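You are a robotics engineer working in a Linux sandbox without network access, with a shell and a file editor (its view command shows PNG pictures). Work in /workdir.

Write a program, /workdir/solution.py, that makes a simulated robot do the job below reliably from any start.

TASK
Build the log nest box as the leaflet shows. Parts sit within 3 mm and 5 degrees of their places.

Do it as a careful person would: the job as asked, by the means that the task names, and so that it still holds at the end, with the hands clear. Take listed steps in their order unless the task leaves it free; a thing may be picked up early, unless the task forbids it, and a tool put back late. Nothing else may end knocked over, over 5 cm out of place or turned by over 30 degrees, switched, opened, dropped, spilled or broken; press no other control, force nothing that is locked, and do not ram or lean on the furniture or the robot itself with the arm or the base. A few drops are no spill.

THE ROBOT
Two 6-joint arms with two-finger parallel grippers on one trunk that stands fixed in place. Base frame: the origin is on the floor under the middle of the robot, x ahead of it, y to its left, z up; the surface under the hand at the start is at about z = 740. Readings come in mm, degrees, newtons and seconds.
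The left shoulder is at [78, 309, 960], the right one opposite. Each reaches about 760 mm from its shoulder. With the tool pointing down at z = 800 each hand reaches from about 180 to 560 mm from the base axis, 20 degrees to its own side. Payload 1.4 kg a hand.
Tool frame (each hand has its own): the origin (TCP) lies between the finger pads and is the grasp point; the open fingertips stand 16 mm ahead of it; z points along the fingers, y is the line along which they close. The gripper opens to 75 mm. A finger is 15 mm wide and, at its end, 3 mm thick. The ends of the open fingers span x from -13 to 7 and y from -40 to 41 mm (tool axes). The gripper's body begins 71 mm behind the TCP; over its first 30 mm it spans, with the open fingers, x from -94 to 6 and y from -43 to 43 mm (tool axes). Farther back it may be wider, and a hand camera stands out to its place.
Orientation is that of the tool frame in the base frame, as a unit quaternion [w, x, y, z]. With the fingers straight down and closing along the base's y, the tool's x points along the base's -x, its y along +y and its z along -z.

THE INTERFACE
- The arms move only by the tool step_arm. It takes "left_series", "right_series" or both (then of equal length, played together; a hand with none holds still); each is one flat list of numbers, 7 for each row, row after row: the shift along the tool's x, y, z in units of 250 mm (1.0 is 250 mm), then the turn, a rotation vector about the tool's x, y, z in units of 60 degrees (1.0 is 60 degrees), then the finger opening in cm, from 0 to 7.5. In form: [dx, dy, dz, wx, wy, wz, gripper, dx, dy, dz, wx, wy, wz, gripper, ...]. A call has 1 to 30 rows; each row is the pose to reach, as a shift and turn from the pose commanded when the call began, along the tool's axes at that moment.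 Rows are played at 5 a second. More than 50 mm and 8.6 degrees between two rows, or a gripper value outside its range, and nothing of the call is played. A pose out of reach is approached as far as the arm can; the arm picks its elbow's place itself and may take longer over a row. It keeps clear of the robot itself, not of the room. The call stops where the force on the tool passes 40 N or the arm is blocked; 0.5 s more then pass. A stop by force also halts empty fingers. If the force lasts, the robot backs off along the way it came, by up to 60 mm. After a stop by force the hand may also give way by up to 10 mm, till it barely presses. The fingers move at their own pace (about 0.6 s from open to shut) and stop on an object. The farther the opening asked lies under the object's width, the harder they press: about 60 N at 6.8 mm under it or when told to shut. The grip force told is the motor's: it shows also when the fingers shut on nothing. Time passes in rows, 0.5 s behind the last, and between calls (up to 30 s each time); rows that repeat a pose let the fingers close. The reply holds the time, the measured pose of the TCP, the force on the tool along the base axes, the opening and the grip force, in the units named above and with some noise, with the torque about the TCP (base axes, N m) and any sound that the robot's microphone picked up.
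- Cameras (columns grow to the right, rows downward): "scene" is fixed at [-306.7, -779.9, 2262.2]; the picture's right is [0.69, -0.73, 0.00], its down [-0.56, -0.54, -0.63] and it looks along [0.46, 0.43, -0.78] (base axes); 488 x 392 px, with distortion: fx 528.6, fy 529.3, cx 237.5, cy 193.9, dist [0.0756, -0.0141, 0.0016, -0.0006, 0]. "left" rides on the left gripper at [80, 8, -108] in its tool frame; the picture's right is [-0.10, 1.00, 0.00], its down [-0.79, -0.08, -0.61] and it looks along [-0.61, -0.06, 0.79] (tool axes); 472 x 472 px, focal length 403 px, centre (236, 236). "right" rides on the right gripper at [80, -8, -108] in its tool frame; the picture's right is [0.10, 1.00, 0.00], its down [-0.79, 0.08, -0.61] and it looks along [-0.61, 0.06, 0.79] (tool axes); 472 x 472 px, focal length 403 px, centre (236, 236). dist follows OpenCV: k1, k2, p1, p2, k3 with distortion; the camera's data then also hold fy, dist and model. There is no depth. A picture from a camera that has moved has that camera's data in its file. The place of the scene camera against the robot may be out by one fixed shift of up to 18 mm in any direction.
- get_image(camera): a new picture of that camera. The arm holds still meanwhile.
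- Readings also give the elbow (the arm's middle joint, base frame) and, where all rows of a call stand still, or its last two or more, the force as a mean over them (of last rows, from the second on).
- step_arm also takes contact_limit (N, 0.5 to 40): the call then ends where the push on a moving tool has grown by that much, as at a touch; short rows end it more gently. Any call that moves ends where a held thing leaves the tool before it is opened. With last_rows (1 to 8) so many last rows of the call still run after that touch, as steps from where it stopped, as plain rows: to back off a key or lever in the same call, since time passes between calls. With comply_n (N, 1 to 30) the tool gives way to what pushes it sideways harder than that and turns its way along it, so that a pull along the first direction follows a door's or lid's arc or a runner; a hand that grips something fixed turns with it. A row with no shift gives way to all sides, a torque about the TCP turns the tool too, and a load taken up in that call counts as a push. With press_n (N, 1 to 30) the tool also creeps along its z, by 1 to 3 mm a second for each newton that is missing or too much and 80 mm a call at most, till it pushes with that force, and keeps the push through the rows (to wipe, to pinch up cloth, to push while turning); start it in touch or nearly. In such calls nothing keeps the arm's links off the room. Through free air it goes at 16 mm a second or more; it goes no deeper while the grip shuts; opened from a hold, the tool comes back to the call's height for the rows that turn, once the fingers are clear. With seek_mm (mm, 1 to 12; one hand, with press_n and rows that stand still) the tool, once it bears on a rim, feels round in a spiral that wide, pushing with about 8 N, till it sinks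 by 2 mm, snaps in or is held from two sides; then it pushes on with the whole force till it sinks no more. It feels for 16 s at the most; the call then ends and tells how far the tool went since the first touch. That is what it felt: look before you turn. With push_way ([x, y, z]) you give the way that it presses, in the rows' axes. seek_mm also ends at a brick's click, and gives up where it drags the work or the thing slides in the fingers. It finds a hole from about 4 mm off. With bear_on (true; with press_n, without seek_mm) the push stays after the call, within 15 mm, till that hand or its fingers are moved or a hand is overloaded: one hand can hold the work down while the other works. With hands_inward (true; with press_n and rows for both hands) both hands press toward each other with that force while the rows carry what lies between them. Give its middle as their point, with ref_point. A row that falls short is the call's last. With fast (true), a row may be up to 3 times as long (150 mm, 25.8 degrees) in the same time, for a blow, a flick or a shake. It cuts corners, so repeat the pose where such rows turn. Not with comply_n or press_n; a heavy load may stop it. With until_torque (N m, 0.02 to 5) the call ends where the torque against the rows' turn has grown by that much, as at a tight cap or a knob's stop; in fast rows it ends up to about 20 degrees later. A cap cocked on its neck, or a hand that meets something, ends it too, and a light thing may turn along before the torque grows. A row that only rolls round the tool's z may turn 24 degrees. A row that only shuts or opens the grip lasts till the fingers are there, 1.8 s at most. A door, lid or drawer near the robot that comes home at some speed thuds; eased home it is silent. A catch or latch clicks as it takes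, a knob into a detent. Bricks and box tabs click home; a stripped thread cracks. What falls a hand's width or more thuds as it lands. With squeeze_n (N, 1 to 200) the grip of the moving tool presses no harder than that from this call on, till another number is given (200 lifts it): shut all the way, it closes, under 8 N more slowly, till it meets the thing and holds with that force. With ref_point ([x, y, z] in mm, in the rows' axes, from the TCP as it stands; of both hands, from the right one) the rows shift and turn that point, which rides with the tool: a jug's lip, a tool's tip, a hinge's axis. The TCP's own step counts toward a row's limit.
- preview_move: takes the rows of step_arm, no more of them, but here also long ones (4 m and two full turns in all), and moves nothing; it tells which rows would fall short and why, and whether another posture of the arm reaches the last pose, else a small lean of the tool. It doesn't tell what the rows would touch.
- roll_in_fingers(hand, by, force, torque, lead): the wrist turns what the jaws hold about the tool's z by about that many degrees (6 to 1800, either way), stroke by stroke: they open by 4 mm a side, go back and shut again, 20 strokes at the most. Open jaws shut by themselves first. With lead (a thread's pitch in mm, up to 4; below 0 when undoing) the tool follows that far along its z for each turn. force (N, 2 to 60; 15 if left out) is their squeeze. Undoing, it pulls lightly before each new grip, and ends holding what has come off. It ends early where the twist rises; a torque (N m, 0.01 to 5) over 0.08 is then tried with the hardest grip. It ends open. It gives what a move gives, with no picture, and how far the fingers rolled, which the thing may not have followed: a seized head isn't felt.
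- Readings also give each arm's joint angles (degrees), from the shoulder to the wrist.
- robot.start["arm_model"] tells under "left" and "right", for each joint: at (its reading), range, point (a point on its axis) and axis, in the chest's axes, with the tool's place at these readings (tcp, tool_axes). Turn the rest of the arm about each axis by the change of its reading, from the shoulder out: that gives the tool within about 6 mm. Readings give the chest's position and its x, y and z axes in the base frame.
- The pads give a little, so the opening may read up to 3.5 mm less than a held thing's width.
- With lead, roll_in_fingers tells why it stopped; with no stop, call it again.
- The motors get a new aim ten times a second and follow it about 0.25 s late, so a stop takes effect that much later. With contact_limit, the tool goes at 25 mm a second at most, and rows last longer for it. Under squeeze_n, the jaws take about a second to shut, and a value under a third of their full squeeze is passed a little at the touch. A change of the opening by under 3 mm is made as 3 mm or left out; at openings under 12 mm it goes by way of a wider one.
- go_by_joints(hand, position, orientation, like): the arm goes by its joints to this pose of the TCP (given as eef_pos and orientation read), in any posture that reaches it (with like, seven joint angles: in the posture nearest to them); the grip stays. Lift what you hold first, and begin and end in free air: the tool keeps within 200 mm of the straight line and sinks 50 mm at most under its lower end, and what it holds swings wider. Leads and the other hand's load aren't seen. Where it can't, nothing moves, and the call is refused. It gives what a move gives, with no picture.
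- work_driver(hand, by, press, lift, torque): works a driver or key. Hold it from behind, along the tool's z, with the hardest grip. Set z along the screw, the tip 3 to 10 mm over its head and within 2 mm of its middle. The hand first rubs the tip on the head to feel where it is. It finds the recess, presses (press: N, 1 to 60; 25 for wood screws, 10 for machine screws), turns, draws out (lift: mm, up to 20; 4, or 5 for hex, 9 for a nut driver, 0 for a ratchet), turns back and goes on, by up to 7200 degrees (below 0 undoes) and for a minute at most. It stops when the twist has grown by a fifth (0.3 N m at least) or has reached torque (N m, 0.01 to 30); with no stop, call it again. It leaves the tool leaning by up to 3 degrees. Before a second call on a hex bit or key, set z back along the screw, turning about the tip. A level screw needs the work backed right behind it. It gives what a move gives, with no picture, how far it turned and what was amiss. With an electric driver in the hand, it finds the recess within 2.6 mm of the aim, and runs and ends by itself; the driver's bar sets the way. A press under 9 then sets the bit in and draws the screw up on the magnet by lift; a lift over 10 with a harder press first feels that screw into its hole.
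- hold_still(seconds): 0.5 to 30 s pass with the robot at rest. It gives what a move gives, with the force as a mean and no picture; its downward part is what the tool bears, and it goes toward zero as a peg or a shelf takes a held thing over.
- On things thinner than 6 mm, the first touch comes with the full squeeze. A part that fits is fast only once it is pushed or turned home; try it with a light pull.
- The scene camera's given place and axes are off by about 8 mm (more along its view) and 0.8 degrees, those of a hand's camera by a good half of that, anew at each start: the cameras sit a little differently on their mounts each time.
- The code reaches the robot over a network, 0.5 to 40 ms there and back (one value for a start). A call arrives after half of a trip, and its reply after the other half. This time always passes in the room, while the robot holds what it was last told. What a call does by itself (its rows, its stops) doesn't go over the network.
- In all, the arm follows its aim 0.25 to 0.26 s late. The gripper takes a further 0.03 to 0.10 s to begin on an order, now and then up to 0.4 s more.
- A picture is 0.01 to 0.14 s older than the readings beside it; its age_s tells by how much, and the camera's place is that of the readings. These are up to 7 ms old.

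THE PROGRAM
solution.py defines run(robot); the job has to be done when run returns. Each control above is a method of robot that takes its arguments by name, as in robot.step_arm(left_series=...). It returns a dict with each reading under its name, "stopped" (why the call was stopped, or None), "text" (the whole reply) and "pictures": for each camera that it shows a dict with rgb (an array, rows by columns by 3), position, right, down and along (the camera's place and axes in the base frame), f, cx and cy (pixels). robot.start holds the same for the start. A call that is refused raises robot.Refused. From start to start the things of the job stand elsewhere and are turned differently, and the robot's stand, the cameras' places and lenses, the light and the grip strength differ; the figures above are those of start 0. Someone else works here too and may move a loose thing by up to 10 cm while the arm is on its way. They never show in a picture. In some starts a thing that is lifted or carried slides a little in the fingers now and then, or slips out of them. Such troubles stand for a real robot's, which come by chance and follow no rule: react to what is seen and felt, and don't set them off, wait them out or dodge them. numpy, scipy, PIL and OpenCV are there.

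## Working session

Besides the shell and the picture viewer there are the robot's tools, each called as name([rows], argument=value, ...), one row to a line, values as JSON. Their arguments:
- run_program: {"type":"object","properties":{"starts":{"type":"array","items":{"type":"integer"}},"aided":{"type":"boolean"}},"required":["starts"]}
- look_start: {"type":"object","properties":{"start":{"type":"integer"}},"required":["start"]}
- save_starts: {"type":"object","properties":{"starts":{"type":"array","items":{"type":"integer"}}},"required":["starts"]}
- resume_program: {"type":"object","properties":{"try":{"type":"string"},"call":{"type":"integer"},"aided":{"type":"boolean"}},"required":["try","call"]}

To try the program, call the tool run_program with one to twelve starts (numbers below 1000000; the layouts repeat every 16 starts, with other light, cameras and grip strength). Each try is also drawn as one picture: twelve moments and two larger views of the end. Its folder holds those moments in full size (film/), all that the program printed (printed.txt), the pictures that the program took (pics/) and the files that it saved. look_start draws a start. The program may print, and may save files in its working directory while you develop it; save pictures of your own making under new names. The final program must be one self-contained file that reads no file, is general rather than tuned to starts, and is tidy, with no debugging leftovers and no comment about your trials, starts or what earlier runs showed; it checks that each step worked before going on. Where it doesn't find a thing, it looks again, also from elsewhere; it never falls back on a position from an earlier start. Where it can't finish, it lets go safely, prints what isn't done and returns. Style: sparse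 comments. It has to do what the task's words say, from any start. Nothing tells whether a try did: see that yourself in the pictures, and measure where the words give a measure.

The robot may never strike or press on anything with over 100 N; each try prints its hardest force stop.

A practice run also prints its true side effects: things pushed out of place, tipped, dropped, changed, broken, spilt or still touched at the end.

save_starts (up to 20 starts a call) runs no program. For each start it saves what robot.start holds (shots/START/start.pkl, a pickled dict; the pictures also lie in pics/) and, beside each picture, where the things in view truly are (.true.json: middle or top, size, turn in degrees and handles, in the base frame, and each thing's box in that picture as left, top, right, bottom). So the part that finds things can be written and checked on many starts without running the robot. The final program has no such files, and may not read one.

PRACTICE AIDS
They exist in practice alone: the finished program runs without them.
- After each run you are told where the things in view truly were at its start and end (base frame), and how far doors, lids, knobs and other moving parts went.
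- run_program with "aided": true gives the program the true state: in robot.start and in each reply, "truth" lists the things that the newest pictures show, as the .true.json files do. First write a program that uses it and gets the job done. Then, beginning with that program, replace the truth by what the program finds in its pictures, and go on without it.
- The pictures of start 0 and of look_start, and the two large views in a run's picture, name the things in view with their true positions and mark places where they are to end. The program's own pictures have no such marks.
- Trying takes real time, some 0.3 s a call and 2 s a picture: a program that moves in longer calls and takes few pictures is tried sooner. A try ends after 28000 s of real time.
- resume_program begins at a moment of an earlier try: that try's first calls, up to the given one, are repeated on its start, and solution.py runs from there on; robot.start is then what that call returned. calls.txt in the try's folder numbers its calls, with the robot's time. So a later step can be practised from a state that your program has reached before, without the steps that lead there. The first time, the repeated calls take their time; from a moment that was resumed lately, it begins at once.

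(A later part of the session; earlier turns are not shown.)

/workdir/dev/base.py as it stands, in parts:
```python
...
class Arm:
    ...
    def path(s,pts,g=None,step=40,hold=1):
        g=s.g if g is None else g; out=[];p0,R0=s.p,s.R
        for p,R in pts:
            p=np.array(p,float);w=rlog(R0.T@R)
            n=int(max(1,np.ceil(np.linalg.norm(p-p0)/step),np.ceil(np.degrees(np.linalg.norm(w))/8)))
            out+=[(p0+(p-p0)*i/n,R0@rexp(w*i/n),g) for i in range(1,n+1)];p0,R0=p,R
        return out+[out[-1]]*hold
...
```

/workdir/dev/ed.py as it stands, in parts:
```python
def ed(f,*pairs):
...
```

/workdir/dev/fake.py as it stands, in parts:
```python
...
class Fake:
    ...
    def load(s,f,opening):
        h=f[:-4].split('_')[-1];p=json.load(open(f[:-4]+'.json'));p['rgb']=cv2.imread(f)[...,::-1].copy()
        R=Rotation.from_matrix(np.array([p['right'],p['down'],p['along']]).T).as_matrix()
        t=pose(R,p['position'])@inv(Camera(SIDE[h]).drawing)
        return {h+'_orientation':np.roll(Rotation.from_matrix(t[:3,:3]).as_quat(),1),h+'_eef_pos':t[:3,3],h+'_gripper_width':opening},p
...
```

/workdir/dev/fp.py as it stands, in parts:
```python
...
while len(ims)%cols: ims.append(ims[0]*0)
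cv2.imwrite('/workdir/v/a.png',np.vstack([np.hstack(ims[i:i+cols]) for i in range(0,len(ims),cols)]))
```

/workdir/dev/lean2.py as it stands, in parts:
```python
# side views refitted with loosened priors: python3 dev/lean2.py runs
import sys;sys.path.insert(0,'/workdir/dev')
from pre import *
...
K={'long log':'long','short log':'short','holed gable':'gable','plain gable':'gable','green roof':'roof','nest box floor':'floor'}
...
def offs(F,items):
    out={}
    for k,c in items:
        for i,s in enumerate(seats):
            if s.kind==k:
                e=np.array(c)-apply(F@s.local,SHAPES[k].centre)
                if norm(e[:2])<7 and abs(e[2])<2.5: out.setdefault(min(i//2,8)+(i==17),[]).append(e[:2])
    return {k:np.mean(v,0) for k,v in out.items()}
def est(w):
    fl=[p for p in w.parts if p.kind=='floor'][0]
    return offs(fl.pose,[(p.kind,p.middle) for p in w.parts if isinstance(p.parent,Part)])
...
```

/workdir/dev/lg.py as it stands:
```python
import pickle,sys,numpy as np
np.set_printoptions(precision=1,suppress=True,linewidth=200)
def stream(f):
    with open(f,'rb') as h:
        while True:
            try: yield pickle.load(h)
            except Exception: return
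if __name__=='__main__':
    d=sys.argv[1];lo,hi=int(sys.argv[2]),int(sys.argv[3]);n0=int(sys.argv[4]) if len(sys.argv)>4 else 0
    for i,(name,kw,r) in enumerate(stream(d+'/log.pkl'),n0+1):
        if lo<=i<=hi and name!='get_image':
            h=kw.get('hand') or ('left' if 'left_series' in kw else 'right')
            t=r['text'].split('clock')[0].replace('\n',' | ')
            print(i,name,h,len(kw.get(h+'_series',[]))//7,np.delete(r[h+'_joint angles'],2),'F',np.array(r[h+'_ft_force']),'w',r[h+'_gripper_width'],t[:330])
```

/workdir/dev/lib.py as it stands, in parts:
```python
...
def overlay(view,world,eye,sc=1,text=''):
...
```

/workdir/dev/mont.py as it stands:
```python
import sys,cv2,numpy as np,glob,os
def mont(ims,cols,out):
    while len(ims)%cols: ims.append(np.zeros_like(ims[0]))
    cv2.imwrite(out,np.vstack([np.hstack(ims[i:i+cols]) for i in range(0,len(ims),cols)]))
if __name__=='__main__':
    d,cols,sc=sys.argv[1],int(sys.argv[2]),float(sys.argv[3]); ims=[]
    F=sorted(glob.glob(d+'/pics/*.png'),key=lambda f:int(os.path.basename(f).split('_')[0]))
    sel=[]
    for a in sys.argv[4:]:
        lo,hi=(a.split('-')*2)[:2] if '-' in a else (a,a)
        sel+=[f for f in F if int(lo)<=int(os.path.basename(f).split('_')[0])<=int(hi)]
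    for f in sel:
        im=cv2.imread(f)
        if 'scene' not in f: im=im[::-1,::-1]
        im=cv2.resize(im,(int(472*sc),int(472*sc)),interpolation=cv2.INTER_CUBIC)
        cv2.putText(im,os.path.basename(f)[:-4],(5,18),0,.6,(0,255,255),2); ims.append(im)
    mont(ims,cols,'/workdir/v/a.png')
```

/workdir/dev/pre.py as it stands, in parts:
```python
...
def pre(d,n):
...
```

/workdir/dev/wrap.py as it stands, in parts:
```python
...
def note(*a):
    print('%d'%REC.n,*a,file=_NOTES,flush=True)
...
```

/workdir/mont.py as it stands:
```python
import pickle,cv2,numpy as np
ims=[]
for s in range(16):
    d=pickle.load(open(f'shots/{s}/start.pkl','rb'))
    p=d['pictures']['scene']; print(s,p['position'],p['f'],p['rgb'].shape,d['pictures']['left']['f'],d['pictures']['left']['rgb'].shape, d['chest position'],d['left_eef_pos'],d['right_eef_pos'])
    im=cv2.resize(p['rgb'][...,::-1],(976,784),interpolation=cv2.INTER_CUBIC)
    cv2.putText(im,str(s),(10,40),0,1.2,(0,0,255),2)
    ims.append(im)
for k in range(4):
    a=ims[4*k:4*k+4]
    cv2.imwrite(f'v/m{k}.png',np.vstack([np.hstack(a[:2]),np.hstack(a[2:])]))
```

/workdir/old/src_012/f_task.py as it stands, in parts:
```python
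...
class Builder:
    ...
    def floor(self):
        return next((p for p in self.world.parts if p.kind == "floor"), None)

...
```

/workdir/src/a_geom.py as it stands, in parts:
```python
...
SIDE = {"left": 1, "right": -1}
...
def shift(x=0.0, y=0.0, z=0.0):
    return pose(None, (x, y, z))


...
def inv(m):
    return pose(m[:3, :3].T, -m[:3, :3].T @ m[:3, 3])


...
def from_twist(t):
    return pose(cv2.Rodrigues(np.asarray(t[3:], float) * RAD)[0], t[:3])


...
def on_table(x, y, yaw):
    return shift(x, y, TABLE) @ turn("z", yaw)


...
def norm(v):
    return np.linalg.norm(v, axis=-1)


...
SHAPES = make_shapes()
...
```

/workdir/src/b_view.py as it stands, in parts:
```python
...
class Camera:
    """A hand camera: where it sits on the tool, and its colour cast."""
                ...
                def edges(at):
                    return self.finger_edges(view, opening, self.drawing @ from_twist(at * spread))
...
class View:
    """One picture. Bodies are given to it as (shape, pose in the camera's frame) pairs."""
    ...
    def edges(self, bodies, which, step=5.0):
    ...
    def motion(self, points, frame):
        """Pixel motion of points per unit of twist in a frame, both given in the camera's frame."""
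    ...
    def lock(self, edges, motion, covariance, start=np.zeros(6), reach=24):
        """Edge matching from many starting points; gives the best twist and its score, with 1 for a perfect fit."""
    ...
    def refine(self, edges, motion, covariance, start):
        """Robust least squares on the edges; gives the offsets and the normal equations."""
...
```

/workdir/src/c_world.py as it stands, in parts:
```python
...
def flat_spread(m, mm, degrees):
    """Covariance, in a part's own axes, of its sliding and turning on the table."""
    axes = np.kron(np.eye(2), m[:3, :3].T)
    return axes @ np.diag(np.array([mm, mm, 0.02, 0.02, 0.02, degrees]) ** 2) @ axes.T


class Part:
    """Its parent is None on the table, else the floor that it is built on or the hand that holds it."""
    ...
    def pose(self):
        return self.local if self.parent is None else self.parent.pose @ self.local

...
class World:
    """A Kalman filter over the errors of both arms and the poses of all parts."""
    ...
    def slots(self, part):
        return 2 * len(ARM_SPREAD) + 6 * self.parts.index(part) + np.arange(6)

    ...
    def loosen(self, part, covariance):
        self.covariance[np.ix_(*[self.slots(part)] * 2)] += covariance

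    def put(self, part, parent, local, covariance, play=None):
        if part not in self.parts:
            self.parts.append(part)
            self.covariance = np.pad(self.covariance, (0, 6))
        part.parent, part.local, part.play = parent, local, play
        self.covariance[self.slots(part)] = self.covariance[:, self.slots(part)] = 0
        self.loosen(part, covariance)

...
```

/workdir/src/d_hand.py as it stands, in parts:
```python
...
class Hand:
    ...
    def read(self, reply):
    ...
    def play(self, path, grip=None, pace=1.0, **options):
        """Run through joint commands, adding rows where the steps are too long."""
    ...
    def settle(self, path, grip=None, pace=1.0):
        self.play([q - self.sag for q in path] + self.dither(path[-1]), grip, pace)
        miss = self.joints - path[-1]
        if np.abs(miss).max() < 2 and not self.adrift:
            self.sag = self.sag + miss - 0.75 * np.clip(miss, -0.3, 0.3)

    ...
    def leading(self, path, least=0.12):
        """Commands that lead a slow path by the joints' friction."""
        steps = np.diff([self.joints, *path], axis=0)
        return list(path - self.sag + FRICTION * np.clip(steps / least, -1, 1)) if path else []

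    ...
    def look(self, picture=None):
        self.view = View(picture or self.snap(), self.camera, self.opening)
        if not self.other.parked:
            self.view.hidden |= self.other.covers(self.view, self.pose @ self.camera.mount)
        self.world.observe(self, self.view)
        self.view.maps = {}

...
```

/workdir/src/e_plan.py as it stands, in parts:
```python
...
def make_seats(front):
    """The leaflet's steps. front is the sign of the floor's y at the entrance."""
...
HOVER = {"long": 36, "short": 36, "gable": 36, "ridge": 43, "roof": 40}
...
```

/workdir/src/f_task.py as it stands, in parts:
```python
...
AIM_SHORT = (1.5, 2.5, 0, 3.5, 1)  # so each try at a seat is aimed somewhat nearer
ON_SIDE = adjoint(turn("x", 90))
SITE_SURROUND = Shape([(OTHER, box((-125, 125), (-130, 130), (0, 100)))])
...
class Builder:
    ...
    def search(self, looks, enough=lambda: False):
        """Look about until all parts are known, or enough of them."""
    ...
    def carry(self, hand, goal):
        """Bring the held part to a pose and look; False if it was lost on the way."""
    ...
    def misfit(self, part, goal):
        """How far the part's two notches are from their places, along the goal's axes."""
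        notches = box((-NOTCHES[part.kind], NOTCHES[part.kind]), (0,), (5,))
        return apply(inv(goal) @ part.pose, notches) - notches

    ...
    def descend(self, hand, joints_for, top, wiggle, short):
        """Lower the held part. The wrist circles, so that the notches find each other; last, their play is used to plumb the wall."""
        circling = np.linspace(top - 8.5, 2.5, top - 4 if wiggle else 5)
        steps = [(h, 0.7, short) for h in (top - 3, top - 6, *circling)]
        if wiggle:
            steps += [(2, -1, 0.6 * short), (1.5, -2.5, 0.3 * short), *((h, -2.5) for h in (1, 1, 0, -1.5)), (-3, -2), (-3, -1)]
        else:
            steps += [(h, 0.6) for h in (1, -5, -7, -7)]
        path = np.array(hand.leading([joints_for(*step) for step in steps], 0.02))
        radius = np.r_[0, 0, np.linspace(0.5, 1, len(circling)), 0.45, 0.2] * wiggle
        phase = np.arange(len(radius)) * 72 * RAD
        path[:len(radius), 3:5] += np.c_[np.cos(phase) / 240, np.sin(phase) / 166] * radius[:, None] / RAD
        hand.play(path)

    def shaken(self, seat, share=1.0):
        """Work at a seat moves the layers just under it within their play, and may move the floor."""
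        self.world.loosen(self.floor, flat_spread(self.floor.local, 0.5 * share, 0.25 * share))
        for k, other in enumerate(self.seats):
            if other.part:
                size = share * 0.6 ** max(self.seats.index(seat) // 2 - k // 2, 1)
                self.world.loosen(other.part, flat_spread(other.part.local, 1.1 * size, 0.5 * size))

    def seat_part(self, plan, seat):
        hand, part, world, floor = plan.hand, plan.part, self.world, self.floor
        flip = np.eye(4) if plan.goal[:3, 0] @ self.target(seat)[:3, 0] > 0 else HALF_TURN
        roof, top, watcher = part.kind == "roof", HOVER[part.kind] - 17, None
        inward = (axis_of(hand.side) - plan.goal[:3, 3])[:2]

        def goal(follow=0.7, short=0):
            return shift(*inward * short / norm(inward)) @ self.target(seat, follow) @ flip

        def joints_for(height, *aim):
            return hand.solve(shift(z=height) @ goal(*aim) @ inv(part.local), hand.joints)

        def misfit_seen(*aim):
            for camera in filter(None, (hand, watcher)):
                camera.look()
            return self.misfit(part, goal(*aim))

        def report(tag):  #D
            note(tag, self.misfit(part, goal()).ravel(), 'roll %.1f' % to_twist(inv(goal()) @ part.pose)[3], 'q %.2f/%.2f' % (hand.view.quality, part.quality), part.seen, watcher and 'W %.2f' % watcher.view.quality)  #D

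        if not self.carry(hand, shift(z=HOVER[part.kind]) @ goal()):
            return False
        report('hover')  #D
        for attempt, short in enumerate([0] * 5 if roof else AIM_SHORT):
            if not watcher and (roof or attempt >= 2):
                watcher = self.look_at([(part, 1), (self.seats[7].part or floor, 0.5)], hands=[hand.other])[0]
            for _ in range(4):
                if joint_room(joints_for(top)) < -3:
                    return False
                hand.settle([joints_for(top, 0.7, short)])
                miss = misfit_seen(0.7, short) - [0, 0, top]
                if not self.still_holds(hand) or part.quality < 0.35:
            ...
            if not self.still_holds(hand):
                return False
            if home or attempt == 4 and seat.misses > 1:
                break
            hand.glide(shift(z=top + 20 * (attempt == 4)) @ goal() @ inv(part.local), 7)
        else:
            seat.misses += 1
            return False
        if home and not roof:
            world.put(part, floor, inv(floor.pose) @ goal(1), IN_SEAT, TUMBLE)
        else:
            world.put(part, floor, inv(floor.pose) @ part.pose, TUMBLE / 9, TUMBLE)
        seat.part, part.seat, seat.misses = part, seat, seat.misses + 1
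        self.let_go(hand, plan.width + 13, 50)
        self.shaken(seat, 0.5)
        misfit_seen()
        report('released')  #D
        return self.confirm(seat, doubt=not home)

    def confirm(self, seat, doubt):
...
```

```bash
cd /workdir && python3 - <<'E'
import glob,json,numpy as np
for f in sorted(glob.glob('runs/024_start212/pics/*.json')):
    n=int(f.split('/')[-1][:3])
    if n<300 or 'scene' in f: continue
    j=json.load(open(f));p=np.array(j['position'])-[450,48,755]
    if np.hypot(*p[:2])<215 or n>490: print(f.split('/')[-1][:-5],p.round().astype(int).tolist(),end='; ')
E
sed -n '/^class Camera/,/^class View/p' src/b_view.py | head -70
```

```text
316_left [-111, -51, 200]; 318_left [-112, -49, 184]; 320_left [-112, -47, 163]; 323_left [-111, -48, 209]; 333_right [73, -140, 162]; 335_right [74, -139, 144]; 337_right [73, -139, 124]; 340_right [72, -141, 168]; 349_right [-51, -118, 210]; 351_right [-55, -119, 194]; 353_right [-52, -115, 199]; 355_right [-51, -115, 177]; 358_right [-50, -116, 227]; 388_left [-116, 53, 230]; 390_left [-118, 54, 212]; 392_left [-118, 54, 192]; 395_left [-117, 53, 243]; 420_left [-115, -50, 227]; 423_left [-115, -47, 211]; 425_left [-114, -49, 193]; 428_left [-114, -49, 238]; 438_left [64, 149, 231]; 440_left [64, 149, 214]; 443_left [64, 148, 195]; 446_left [66, 148, 252]; 455_left [-59, 127, 275]; 457_left [-61, 127, 256]; 459_left [-59, 126, 236]; 462_left [-58, 124, 287]; 472_left [-115, 3, 294]; 474_left [-112, 2, 273]; 477_left [-113, 4, 247]; 480_left [-113, 4, 296]; 492_right [-11, -209, 166]; 494_right [-19, -180, 149]; 498_right [-22, -182, 147]; 500_right [-132, -14, 278]; 502_left [-336, 200, 286]; 504_right [-131, -11, 264]; 505_left [-336, 200, 286]; 507_right [-131, -13, 264]; 508_left [-336, 200, 286]; 510_right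 [-130, -13, 242]; 511_left [-336, 200, 286]; 514_right [-128, -14, 297]; 515_left [-336, 200, 286]; 518_left [-278, 166, 243]; 522_right [-39, -270, 301]; 524_right [-85, -196, 354]; class Camera:
    """A hand camera: where it sits on the tool, and its colour cast."""

    def __init__(self, side):
        along, right = np.array([-0.6085, -0.059 * side, 0.7914]), np.array([-0.0965 * side, 0.9953, 0])
        along /= norm(along)
        right -= along * (along @ right)
        right /= norm(right)
        self.side = side
        self.drawing = pose(np.array([right, np.cross(along, right), along]).T, (80, 7.7 * side, -107.7))
        self.mount = self.drawing
        self.cast, self.cast_weight = np.zeros(2), 0

    def colours(self, rgb, gripper):
        """Name each pixel's colour. The cast is guessed from the grey gripper, then learnt from the blue table."""
        rgb = cv2.GaussianBlur(rgb, (0, 0), 0.8)
        chroma, level = chroma_of(rgb), rgb[..., 1]
        if not self.cast_weight:
            self.cast = np.median(chroma[~grow(~gripper, 12)], 0) - GRIPPER_CHROMA
        offsets, cast = chroma[::4, ::4][rgb[::4, ::4].max(2) < 248] - CHROMA[BLUE], self.cast
        for _ in range(2):
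            near = offsets[norm(offsets - cast) < 0.14]
            cast = np.median(near, 0) if len(near) else cast
        if len(near) > 1500:
            self.cast_weight += len(near)
            self.cast = self.cast + (cast - self.cast) * len(near) / self.cast_weight
        u, v = np.moveaxis(chroma - self.cast, 2, 0)
        hue, strength = np.arctan2(-v, u) / RAD, np.hypot(u, v)
        colour = np.full(u.shape, OTHER, np.uint8)
        blue = (v - u > 0.33) & (v > 0.08)
        colour[(level > min(1.1 * np.percentile(np.r_[level[blue], 255], 70), 235)) & (u > -0.15)] = GLARE
        colour[blue] = BLUE
        colour[(hue > 45) & (hue < 115) & (strength > 0.08)] = WOOD
        colour[(hue > 0) & (hue <= 45) & (strength > 0.1)] = BROWN
        colour[(hue > -30) & (hue <= 16) & (strength > 0.32)] = RED
        colour[(u < -0.17) & (v < 0.07)] = GREEN
        return colour

    def finger_edges(self, view, opening, mount):
        lines = []
        for s in (-1, 1):
            outline = (FINGER + [0, opening / 2, 0]) * [1, s, 1]
            lines += zip(outline, outline[1:], (22, 4, 1, 8, 16, 2))
        lines.append((*np.array([[10.22, self.side * (opening / 2 + y), -66.35] for y in (-30, 2)]), 12))
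        uv, normal = [], []
        for a, b, n in lines:
            uv.append(view.pixels(apply(inv(mount), a + (b - a) * (np.arange(n)[:, None] + 0.5) / n)))
            d = np.diff(view.pixels(apply(inv(mount), np.array([a, b]))), axis=0)[0]
            normal += [np.array([d[1], -d[0]]) / norm(d)] * n
        return np.vstack(uv), np.array(normal)

    def calibrate(self, shots):
        """Find the true mount from the fingers' edges in some (view, opening) pairs."""
        spread, x = np.array([2.2, 2.2, 4.5, 0.46, 0.46, 0.46]), np.zeros(6)
        for stage, reach in enumerate((40, 40, 20, 6, 4, 3, 2)):
            rates, strengths = [], []
            for view, opening in shots:
                def edges(at):
                    return self.finger_edges(view, opening, self.drawing @ from_twist(at * spread))
                uv, normal = edges(x)
                rates.append(np.array([((edges(x + 0.1 * e)[0] - uv) * normal).sum(1) * 10 for e in np.eye(6)]).T)
                level = np.log(view.profiles(uv, normal, reach + 1).clip(0) + 25)
                strengths.append(norm(level[:, 4:] - level[:, :-4]) * view.contains(uv)[:, None])
            rate, strength = np.vstack(rates), np.vstack(strengths)
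            if stage < 3:
                strength, step = cv2.GaussianBlur(np.minimum(strength, 0.35), (17, 1), 4), np.zeros(6)
                for width in (1, 0.4, 0.15):
                    tries = np.vstack([step, step + RNG.normal(size=(3000, 6)) * width])
                    where = np.clip((tries @ rate.T + reach) * 2 + 0.5, 0, 4 * reach).astype(int)
                    score = strength[np.arange(len(rate)), where].sum(1) - 0.05 * ((tries + x) ** 2).sum(1)
```

```bash
cd /workdir && cat > dev/lean3.py <<'E'
# lean of a final run's walls from its pictures alone: python3 dev/lean3.py run fx fy yaw pics...
import sys;sys.path.insert(0,'/workdir/dev')
from lib import *
import lib;lib.note=lambda *a:0
d=sys.argv[1];F=on_table(*map(float,sys.argv[2:5]));ims=[]
for a in sys.argv[5:]:
    nm,cnt=a.split(':');j=json.load(open(f'{d}/pics/{nm}.json'));pic={k:np.array(v) if isinstance(v,list) else v for k,v in j.items()}
    pic['rgb']=cv2.imread(f'{d}/pics/{nm}.png')[...,::-1].copy();side=SIDE[nm.split('_')[1]];cam=Camera(side)
    v=View(pic,cam,30);eye0=pose(np.array([pic['right'],pic['down'],pic['along']]).T,pic['position'])
    seats=make_seats(1)[:int(cnt)];L=[np.eye(4)]+[s.local for s in seats];S=[SHAPES['floor']]+[SHAPES[s.kind] for s in seats]
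    tool=eye0@inv(cam.mount);best=None
    for it,sp in enumerate((np.array([12,12,12,3,3,3.]),np.array([3,3,3,.7,.7,.7]),np.array([1,1,1,.3,.3,.3]))):
        B=[(s,inv(tool@cam.mount)@F@l) for s,l in zip(S,L)];e=v.edges(B,range(len(B)));mo=-v.motion(e.points,inv(cam.mount));C=np.diag(sp**2)
        t,sc=v.lock(e,mo,C,v.search(e,mo,C,3000),15);tool=tool@from_twist(t)
    B=[(s,inv(tool@cam.mount)@F@l) for s,l in zip(S,L)];e=v.edges(B,range(len(B)));nl=(len(seats)+1)//2
    mo=np.zeros((len(e),2,6+2*nl));mo[:,:,:6]=-v.motion(e.points,inv(cam.mount))
    W=inv(tool@cam.mount)
    for k in range(nl):
        m=e.body>2*k;mo[m,:,6+2*k:8+2*k]=v.motion(e.points[m],W)[:,:,:2]
    C=np.diag(np.r_[5,5,5,1.5,1.5,1.5,[.6]*(2*nl)]**2)
    x,I,pull=v.refine(e,mo,C,np.zeros(len(C)))
    print(nm,'score %.2f good %.2f'%(sc,e.good.mean()),'floor pts',(e.body==0).sum(),'x',x[6::2].cumsum().round(1),'y',x[7::2].cumsum().round(1))
    w=World();w.parts=[Part(k,F@l) for k,l in zip(['floor']+[s.kind for s in seats],L)];ims.append(overlay(v,w,tool@from_twist(x[:6])@cam.mount,1,nm))
mont(ims,4,'/workdir/v/a.png')
E
python3 dev/lean3.py runs/024_start212 450 48 -89 323_left:10 340_right:11 358_right:12 395_left:13 428_left:14 446_left:15 462_left:16 480_left:17 502_left:17 505_left:17 518_left:18 522_right:18
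```

```text
323_left score 0.56 good 0.84 floor pts 153 x [ 0.   0.   0.1  0.2 -0. ] y [-0.   0.   0.1  0.1  0.7]Traceback (most recent call last):
  File "/workdir/dev/lean3.py", line 23, in <module>
    w=World();w.parts=[Part(k,F@l) for k,l in zip(['floor']+[s.kind for s in seats],L)];ims.append(overlay(v,w,tool@from_twist(x[:6])@cam.mount,1,nm))
                                                                                                   ~~~~~~~^^^^^^^^^^^^^^^^^^^^^^^^^^^^^^^^^^^^^^^^^^^
  File "/workdir/dev/lib.py", line 16, in overlay
    P=[p for p in world.parts if World.in_sight(view,p)]
                                 ~~~~~~~~~~~~~~^^^^^^^^
  File "/workdir/src/c_world.py", line 238, in in_sight
    points = apply(inv(view.eye) @ part.pose, part.shape.skin[::4])
                   ~~~^^^^^^^^^^
  File "/workdir/src/a_geom.py", line 43, in inv
    return pose(m[:3, :3].T, -m[:3, :3].T @ m[:3, 3])
                ~^^^^^^^^
TypeError: 'NoneType' object is not subscriptable
```

View /workdir/v/a.png

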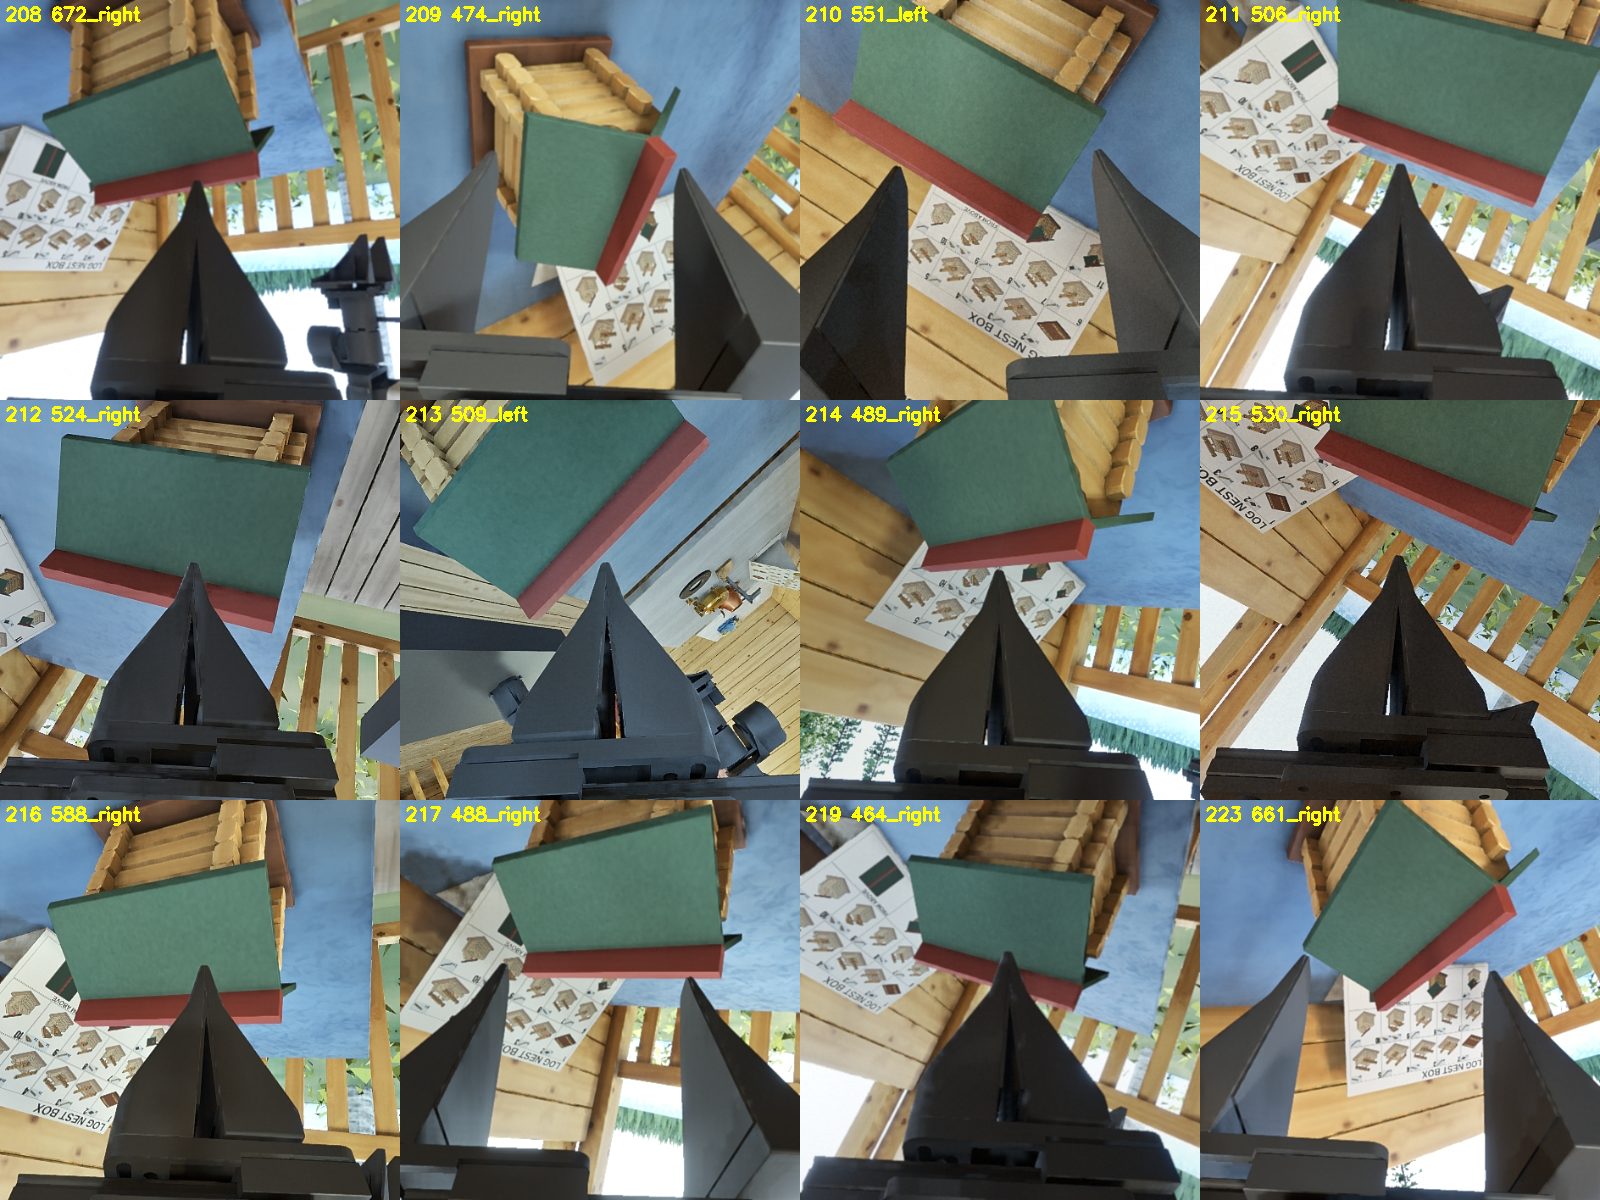

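```bash
cd /workdir && sed -i 's/    w=World();w.parts=\[Part(k,F@l)/    v.eye=tool@cam.mount;w=World();w.parts=[Part(k,F@l)/' dev/lean3.py && python3 dev/lean3.py runs/024_start212 450 48 -89 323_left:10 340_right:11 358_right:12 395_left:13 428_left:14 446_left:15 462_left:16 480_left:17 502_left:17 505_left:17 518_left:18 522_right:18
```

```text
323_left score 0.56 good 0.84 floor pts 153 x [ 0.   0.   0.1  0.2 -0. ] y [-0.   0.   0.1  0.1  0.7]
340_right score 0.38 good 0.70 floor pts 9 x [-0.1 -0.1 -0.1  0.  -0.5 -0.5] y [ 0.  -0.1 -0.1 -0.7 -1.1 -1.2]
358_right score 0.62 good 0.83 floor pts 96 x [ 0.1  0.1 -0.2 -0.3 -0.2  0.2] y [ 0.  -0.  -0.  -0.1 -0.3  0.1]
395_left score 0.43 good 0.68 floor pts 139 x [-0.  -0.1 -0.3 -0.5 -0.3 -0.2 -0.2] y [-0.3 -0.8 -0.5 -0.7 -0.2 -0.4 -1. ]
428_left score 0.55 good 0.76 floor pts 122 x [-0.1 -0.1 -0.3 -0.6 -0.3 -0.1 -0.1] y [-0.6 -0.5 -0.5 -0.4 -0.   0.6  0.6]
446_left score 0.53 good 0.74 floor pts 18 x [-0.2 -0.2 -0.6 -0.5 -0.4 -0.6 -1.1 -1.1] y [-0.1 -0.4 -0.7 -0.7 -0.7 -0.8 -0.8 -0.8]
462_left score 0.59 good 0.87 floor pts 77 x [0.  0.  0.3 0.8 1.1 1.7 1.9 2.3] y [-0.  -0.1 -0.   0.2  0.3  0.4  0.4 -0.2]
480_left score 0.57 good 0.83 floor pts 31 x [0.  0.  0.1 0.1 0.5 1.  1.5 1.9 2. ] y [-0.  -0.4 -0.8 -0.8 -0.5 -0.5 -0.1 -0.6 -0.7]
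502_left score 0.56 good 0.76 floor pts 230 x [-0.1 -0.   0.3  0.7  1.1  1.3  1.7  1.9  2. ] y [ 0.1  0.2  0.3  0.4  0.6  0.7  0.5 -0.  -0.1]
505_left score 0.55 good 0.75 floor pts 230 x [-0.1 -0.   0.3  0.7  1.2  1.4  1.8  2.   2.1] y [ 0.1  0.2  0.3  0.4  0.6  0.7  0.5  0.  -0.2]
518_left score 0.62 good 0.89 floor pts 71 x [0.2 0.3 0.5 0.7 1.2 1.8 2.  2.2 2.3] y [-0.  -0.2 -0.1  0.   0.3  0.5  0.1 -0.3 -0.2]
522_right score 0.67 good 0.90 floor pts 4 x [0.1 0.2 0.2 0.6 1.  1.3 1.5 1.9 2.2] y [0.  0.1 0.1 0.2 0.4 0.3 0.3 0.1 0.1]
```

View /workdir/v/a.png

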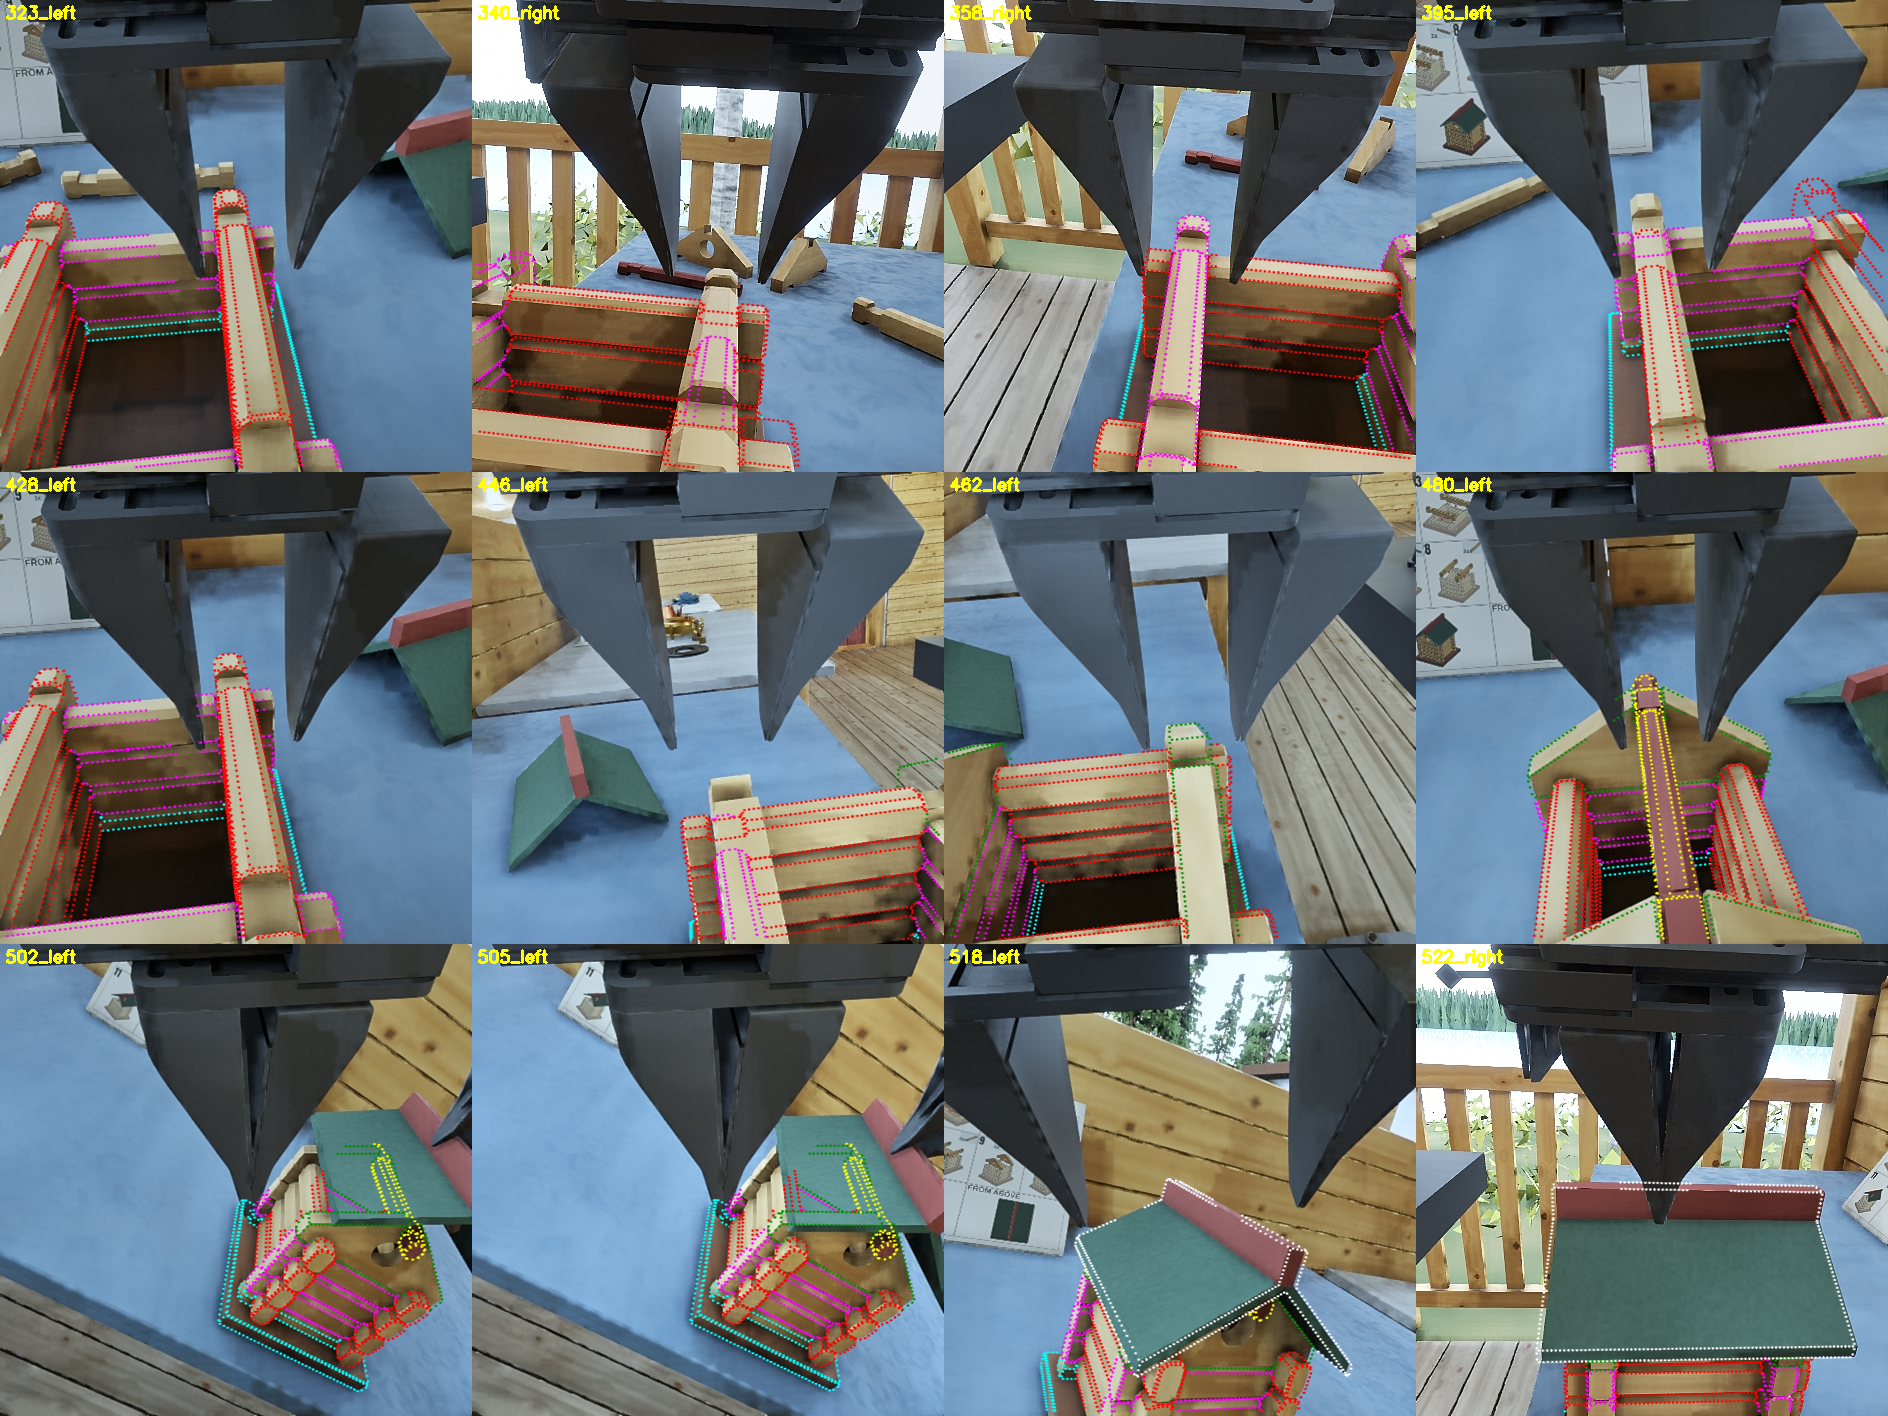

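```bash
cd /workdir && cat > dev/lean4.py <<'E'
# the look after lowering, refitted with shear noise: python3 dev/lean4.py out runs
import sys;sys.path.insert(0,'/workdir/dev')
src=open('/workdir/dev/lean2.py').read().split('R=[]')[0];exec(src)
R=[]
for d in sys.argv[2:]:
    truth={};n=0
    for name,kw,o in stream(d+'/log.pkl'):
        n+=1;T=o.get('truth',[]);f=[t for t in T if t['name']=='nest box floor']
        if f and name=='get_image': truth[n]=offs(on_table(*f[0]['centre'][:2],f[0]['yaw']),[(K.get(t['name'],'ridge'),t['centre']) for t in T])
    N=[int(l.split()[0]) for l in open(d+'/notes.txt') if ' down [' in l and 'set down' not in l and l.strip().endswith('None')]
    off=[k for k in (0,1,2,3) if all(os.path.exists('%s/pre/%04d.z'%(d,n)) for n in N)]
    for n in N:
        tn=[m for m in truth if n-4<=m<=n+0 ]
        if not tn: continue
        row=[]
        for s in (0,0.25,0.5):
            hand,pic=pre(d,n);w=hand.world;fl=[p for p in w.parts if p.kind=='floor'][0]
            built=[p for p in w.parts if p.parent is fl and p.seat]
            if len(built)<8: break
            top=len(built)//2-1
            for z in sorted({round(p.seat.local[2,3]) for p in built}):
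                for ax in (0,1):
                    v=np.zeros(len(w.covariance))
                    for p in built:
                        if p.seat.local[2,3]>z-1: v[w.slots(p)[:3]]=p.local[ax,:3]*s
                    w.covariance+=np.outer(v,v)
            hand.look(pic);e=est(w);t=truth[max(tn)]
            if top not in t or top not in e: break
            row+=[*e[top]]
        else: R.append((top,n-max(tn),*row,*t[top]))
np.save(sys.argv[1],np.array(R))
E
(python3 dev/lean4.py /tmp/l1.npy runs/023_* & python3 dev/lean4.py /tmp/l2.npy runs/022_start1{12,16,19,21,22,23,24,25,28,35,43}; wait) 2>&1 | tail -5; python3 - <<'E'
import numpy as np
np.set_printoptions(precision=2,suppress=True)
R=np.vstack([np.load('/tmp/l1.npy'),np.load('/tmp/l2.npy')]);print(len(R),np.unique(R[:,1],return_counts=True))
t=R[:,8:]
big=np.hypot(*t.T)>1.7
for j in range(3):
    e=R[:,2+2*j:4+2*j];print(j,'rms',np.sqrt(((e-t)**2).mean(0)),'slope est on true',(e*t).sum(0)/(t*t).sum(0),'big',big.sum(),np.sqrt(((e-t)[big]**2).mean(0)),'frac est>1.3',(np.hypot(*e.T)>1.3).mean(),'of big',(np.hypot(*e.T)>1.3)[big].mean())
print('true pct',np.percentile(np.hypot(*t.T),[50,90,99,100]))
E
```

```text
242 (array([0.]), array([242]))
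0 rms [0.63 0.66] slope est on true [0.3  0.33] big 22 [1.03 1.17] frac est>1.3 0.024793388429752067 of big 0.18181818181818182
1 rms [0.61 0.61] slope est on true [0.36 0.41] big 22 [0.97 1.05] frac est>1.3 0.0371900826446281 of big 0.22727272727272727
2 rms [0.59 0.61] slope est on true [0.41 0.46] big 22 [0.91 1.  ] frac est>1.3 0.06198347107438017 of big 0.36363636363636365
true pct [1.   1.5  2.24 2.69]
```

```bash
cd /workdir && grep -n "def route" -A42 src/e_plan.py; cat dev/ed.py
```

```text
261:    def route(self, hand, goal):
262-        """A joint path to a goal that keeps the hand, and what it holds, clear of everything."""
263-        points = hand_points(max(hand.opening, hand.grip))[::2]
264-        if hand.held:
265-            points = np.vstack([points, apply(hand.held.local, hand.held.shape.skin)])
266-        bodies, best = self.obstacles(), None
267-        if not hand.other.parked:
268-            bodies += hand_bodies(hand.other.pose, hand.other.opening) + [(p.shape, p.pose) for p in [hand.other.held] if p]
269-        errors = [hand.error(q, np.zeros(6)) for q in (hand.joints, goal)]
270-
271-        def room_at(poses, margins=0):
272-            cloud = swept(poses, points)
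273-            return min(clearance(cloud, bodies, margins), (cloud[..., 2] - margins).min() - TABLE + 4)
274-
275-        at_ends = [(m[:3, 3], room_at([m]) - 2) for m in (hand.pose, hand.pose_at(goal))]
276-        for height, swing in [(h, None) for h in (0, 815, 850, 885, 920, 955, 985, 1010)] + list(itertools.product((1035, 1070), (None, 0, 1))):
277-            up, down = [hand.joints, *self.raised(hand, hand.joints, height)], [goal, *self.raised(hand, goal, height)]
278-            ends = up[-1], down[-1]
279-            stops = up + ([] if swing is None else [np.r_[ends[swing][0], ends[1 - swing][1:]]]) + down[::-1]
280-            qs = np.vstack([np.linspace(a, b, int(np.abs(a - b).max() / 2.5) + 2) for a, b in zip(stops, stops[1:])])
281-            share = np.abs(qs - qs[0]).sum(1) / (np.abs(qs - qs[0]).sum(1) + np.abs(qs - goal).sum(1) + 1e-9)
282-            poses = np.array([forward(hand.side, q) @ errors[int(s > 0.5)] for q, s in zip(qs, share)])
283-            wanted = np.min([room + 0.08 * norm(poses[:, :3, 3] - end) for end, room in at_ends], 0)
284-            spare = room_at(poses, np.minimum(wanted, 27)[:, None])
285-            if best is None or spare > best[0] + 1:
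286-                best = (spare, stops[1:])
287-            if spare >= 0:
288-                break
289-        note('route', hand.name, 'h', height, 'spare %.0f' % best[0]) if best[0] < 0 else 0  #D
290-        return best[1]
291-
292-    @staticmethod
293-    def raised(hand, q, height):
294-        """Joint stops that lift the tool to a height, drawing it in where the reach demands."""
295-        tool, stops = hand.pose_at(q), []
296-        while tool[2, 3] < height - 3:
297-            rise, inward = min(35, height - tool[2, 3]), (axis_of(hand.side) - tool[:3, 3])[:2]
298-            for draw, lean in itertools.product((0, 12, 25, 45), (0, 8, -8)):
299-                higher = shift(*inward / norm(inward) * draw, rise) @ tool @ turn("y", lean)
300-                q = hand.solve(higher)
301-                if joint_room(q) > 0:
302-                    break
303-            else:
def ed(f,*pairs):
    f='/workdir/'+(f if '/' in f else 'src/'+f);s=open(f).read()
    for a,b in zip(pairs[::2],pairs[1::2]):
        if isinstance(a,tuple):
            assert s.count(a[0])==1,(s.count(a[0]),a[0]);i=s.index(a[0]);j=s.index(a[1],i) if a[1] else len(s);s=s[:i]+b+s[j:]
        else:
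            assert s.count(a)==1,(s.count(a),a);s=s.replace(a,b)
    open(f,'w').write(s)
```

```bash
cd /workdir && cp -r src old/src_024 && python3 - <<'E'
import sys;sys.path.insert(0,'dev')
from ed import ed
ed('d_hand.py',"if np.abs(miss).max() < 2 and not self.adrift:","if np.abs(miss).max() < 2.8 and not self.adrift:")
ed('c_world.py','''    def put(self, part, parent,''','''    def loosen_together(self, parts, mm):
        """Parts with one parent may have slid on it all alike."""
        moves = np.zeros((len(self.covariance), 2))
        for part in parts:
            moves[self.slots(part)[:3]] = mm * part.local[:2, :3].T
        self.covariance += moves @ moves.T

    def put(self, part, parent,''')
ed('f_task.py','''ON_SIDE = adjoint''','''PLUMBING = [(h, -2.2) for h in (1, 1, 0, -1.5)] + [(-3, -1.7), (-3, -0.8)]  # heights, and shares of the walls' lean
ON_SIDE = adjoint''',
'''(1.5, -2.5, 0.3 * short), *((h, -2.5) for h in (1, 1, 0, -1.5)), (-3, -2), (-3, -1)]''','''(1.5, -2.2, 0.3 * short), *PLUMBING]''',
('''        """Work at a seat moves''','''    def seat_part'''),'''        """Work at a seat moves the layers under it within their play, each with those above it, and may move the floor."""
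        self.world.loosen(self.floor, flat_spread(self.floor.local, 0.5 * share, 0.25 * share))
        for k, other in enumerate(self.seats):
            if other.part:
                depth = max(self.seats.index(seat) // 2 - k // 2, 1)
                self.world.loosen(other.part, flat_spread(other.part.local, 0.9 * share * 0.6 ** depth, 0.5 * share * 0.6 ** depth))
                if k % 2 == 0:
                    self.world.loosen_together([s.part for s in self.seats[k:] if s.part], 0.5 * share * 0.85 ** depth)

''',
'''        roof, top, watcher = part.kind == "roof", HOVER[part.kind] - 17, None
''','''        roof, hover, watcher = part.kind == "roof", HOVER[part.kind], None
        top = hover - 17
''',
'''        if not self.carry(hand, shift(z=HOVER[part.kind]) @ goal()):
            return False
        report('hover')  #D
''','''        for _ in range(3):  # under a heavy part the arm sags, until it has learnt by how much
            if not self.carry(hand, shift(z=hover) @ goal()):
                return False
            report('hover')  #D
            if np.abs(self.misfit(part, goal()) - [0, 0, hover]).max() < 6.5:
                break
''',
'''        if home and not roof:
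            world.put(part, floor''','''        if home and not roof:
            for _ in range(2):
                note('lean', seat.name, (goal(1) - goal(0))[:2, 3])  #D
                if norm((goal(1) - goal(0))[:2, 3]) < 1.3 or seat in self.seats[:8]:
                    break
                hand.play(hand.leading([joints_for(*step) for step in [(0, 0), (1, -1), *PLUMBING]], 0.02))
                self.shaken(seat, 0.7)
                misfit_seen()
                report('plumbed')  #D
                note('lean after', seat.name, (goal(1) - goal(0))[:2, 3])  #D
            world.put(part, floor''')
E
sed -n '/def seat_part/,/def confirm/p' src/f_task.py; cat dev/fake.py | head -30
```

```text
    def seat_part(self, plan, seat):
        hand, part, world, floor = plan.hand, plan.part, self.world, self.floor
        flip = np.eye(4) if plan.goal[:3, 0] @ self.target(seat)[:3, 0] > 0 else HALF_TURN
        roof, hover, watcher = part.kind == "roof", HOVER[part.kind], None
        top = hover - 17
        inward = (axis_of(hand.side) - plan.goal[:3, 3])[:2]

        def goal(follow=0.7, short=0):
            return shift(*inward * short / norm(inward)) @ self.target(seat, follow) @ flip

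        def joints_for(height, *aim):
            return hand.solve(shift(z=height) @ goal(*aim) @ inv(part.local), hand.joints)

        def misfit_seen(*aim):
            for camera in filter(None, (hand, watcher)):
                camera.look()
            return self.misfit(part, goal(*aim))

        def report(tag):  #D
            note(tag, self.misfit(part, goal()).ravel(), 'roll %.1f' % to_twist(inv(goal()) @ part.pose)[3], 'q %.2f/%.2f' % (hand.view.quality, part.quality), part.seen, watcher and 'W %.2f' % watcher.view.quality)  #D

        for _ in range(3):  # under a heavy part the arm sags, until it has learnt by how much
            if not self.carry(hand, shift(z=hover) @ goal()):
                return False
            report('hover')  #D
            if np.abs(self.misfit(part, goal()) - [0, 0, hover]).max() < 6.5:
                break
        for attempt, short in enumerate([0] * 5 if roof else AIM_SHORT):
            if not watcher and (roof or attempt >= 2):
                watcher = self.look_at([(part, 1), (self.seats[7].part or floor, 0.5)], hands=[hand.other])[0]
            for _ in range(4):
                if joint_room(joints_for(top)) < -3:
                    return False
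                hand.settle([joints_for(top, 0.7, short)])
                miss = misfit_seen(0.7, short) - [0, 0, top]
                if not self.still_holds(hand) or part.quality < 0.35:
                    return False
                report('above')  #D
                if (np.abs(miss) < [2 if roof else 2.5, 2.5, 5]).all():
                    break
            self.descend(hand, joints_for, top, 0 if roof else 4.5 + attempt / 2, short)
            report('felt')  #D
            self.shaken(seat)
            world.loosen(part, np.diag([0.2, 0.05, 0.2, 0.1, 0.3, 0.1]) ** 2)
            miss = misfit_seen()
            report('down')  #D
            home = miss[:, 2].max() < 3 and np.abs(miss[:, 0]).max() < (1.6 if roof else 4)
            if not self.still_holds(hand):
                return False
            if home or attempt == 4 and seat.misses > 1:
                break
            hand.glide(shift(z=top + 20 * (attempt == 4)) @ goal() @ inv(part.local), 7)
        else:
            seat.misses += 1
            return False
        if home and not roof:
            for _ in range(2):
                note('lean', seat.name, (goal(1) - goal(0))[:2, 3])  #D
                if norm((goal(1) - goal(0))[:2, 3]) < 1.3 or seat in self.seats[:8]:
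                    break
                hand.play(hand.leading([joints_for(*step) for step in [(0, 0), (1, -1), *PLUMBING]], 0.02))
                self.shaken(seat, 0.7)
                misfit_seen()
                report('plumbed')  #D
                note('lean after', seat.name, (goal(1) - goal(0))[:2, 3])  #D
            world.put(part, floor, inv(floor.pose) @ goal(1), IN_SEAT, TUMBLE)
        else:
            world.put(part, floor, inv(floor.pose) @ part.pose, TUMBLE / 9, TUMBLE)
        seat.part, part.seat, seat.misses = part, seat, seat.misses + 1
        self.let_go(hand, plan.width + 13, 50)
        self.shaken(seat, 0.5)
        misfit_seen()
        report('released')  #D
        return self.confirm(seat, doubt=not home)

    def confirm(self, seat, doubt):
import sys;sys.path.insert(0,'/workdir/dev')
from lib import *
import lib
class Fake:
    """pictures of a final run with the readings that their files give"""
    def __init__(s,d):
        calls=[l.split() for l in open(d+'/calls.txt')];gi=[int(c[0]) for c in calls if c[3]=='get_image']
        s.files=dict(zip(gi,[p for p in sorted(glob.glob(d+'/pics/*.png')) if '/000_' not in p]));s.d=d
        s.start={'pictures':{}}
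        for h in SIDE:
            r,p=s.load(d+'/pics/000_%s.png'%h,75);s.start.update(r);s.start['pictures'][h]=p
    def load(s,f,opening):
        h=f[:-4].split('_')[-1];p=json.load(open(f[:-4]+'.json'));p['rgb']=cv2.imread(f)[...,::-1].copy()
        R=Rotation.from_matrix(np.array([p['right'],p['down'],p['along']]).T).as_matrix()
        t=pose(R,p['position'])@inv(Camera(SIDE[h]).drawing)
        return {h+'_orientation':np.roll(Rotation.from_matrix(t[:3,:3]).as_quat(),1),h+'_eef_pos':t[:3,3],h+'_gripper_width':opening},p
    def hand(s,n): return s.files[n][:-4].split('_')[-1]
def setup(d):
    F=Fake(d);b=Builder(F);H={h.name:h for h in b.hands}
    def goto(n,opening):
        h=H[F.hand(n)];r,p=F.load(F.files[n],opening);h.read(r);h.aim=h.joints-h.sag;h.lag*=0;return h,p
    for name,h in H.items():
        n=min(k for k in F.files if F.hand(k)==name);_,p=goto(n,75)
        h.camera.calibrate([(View(q,h.camera,75),75) for q in (F.start['pictures'][name],p)])
    return F,b,H,goto
```

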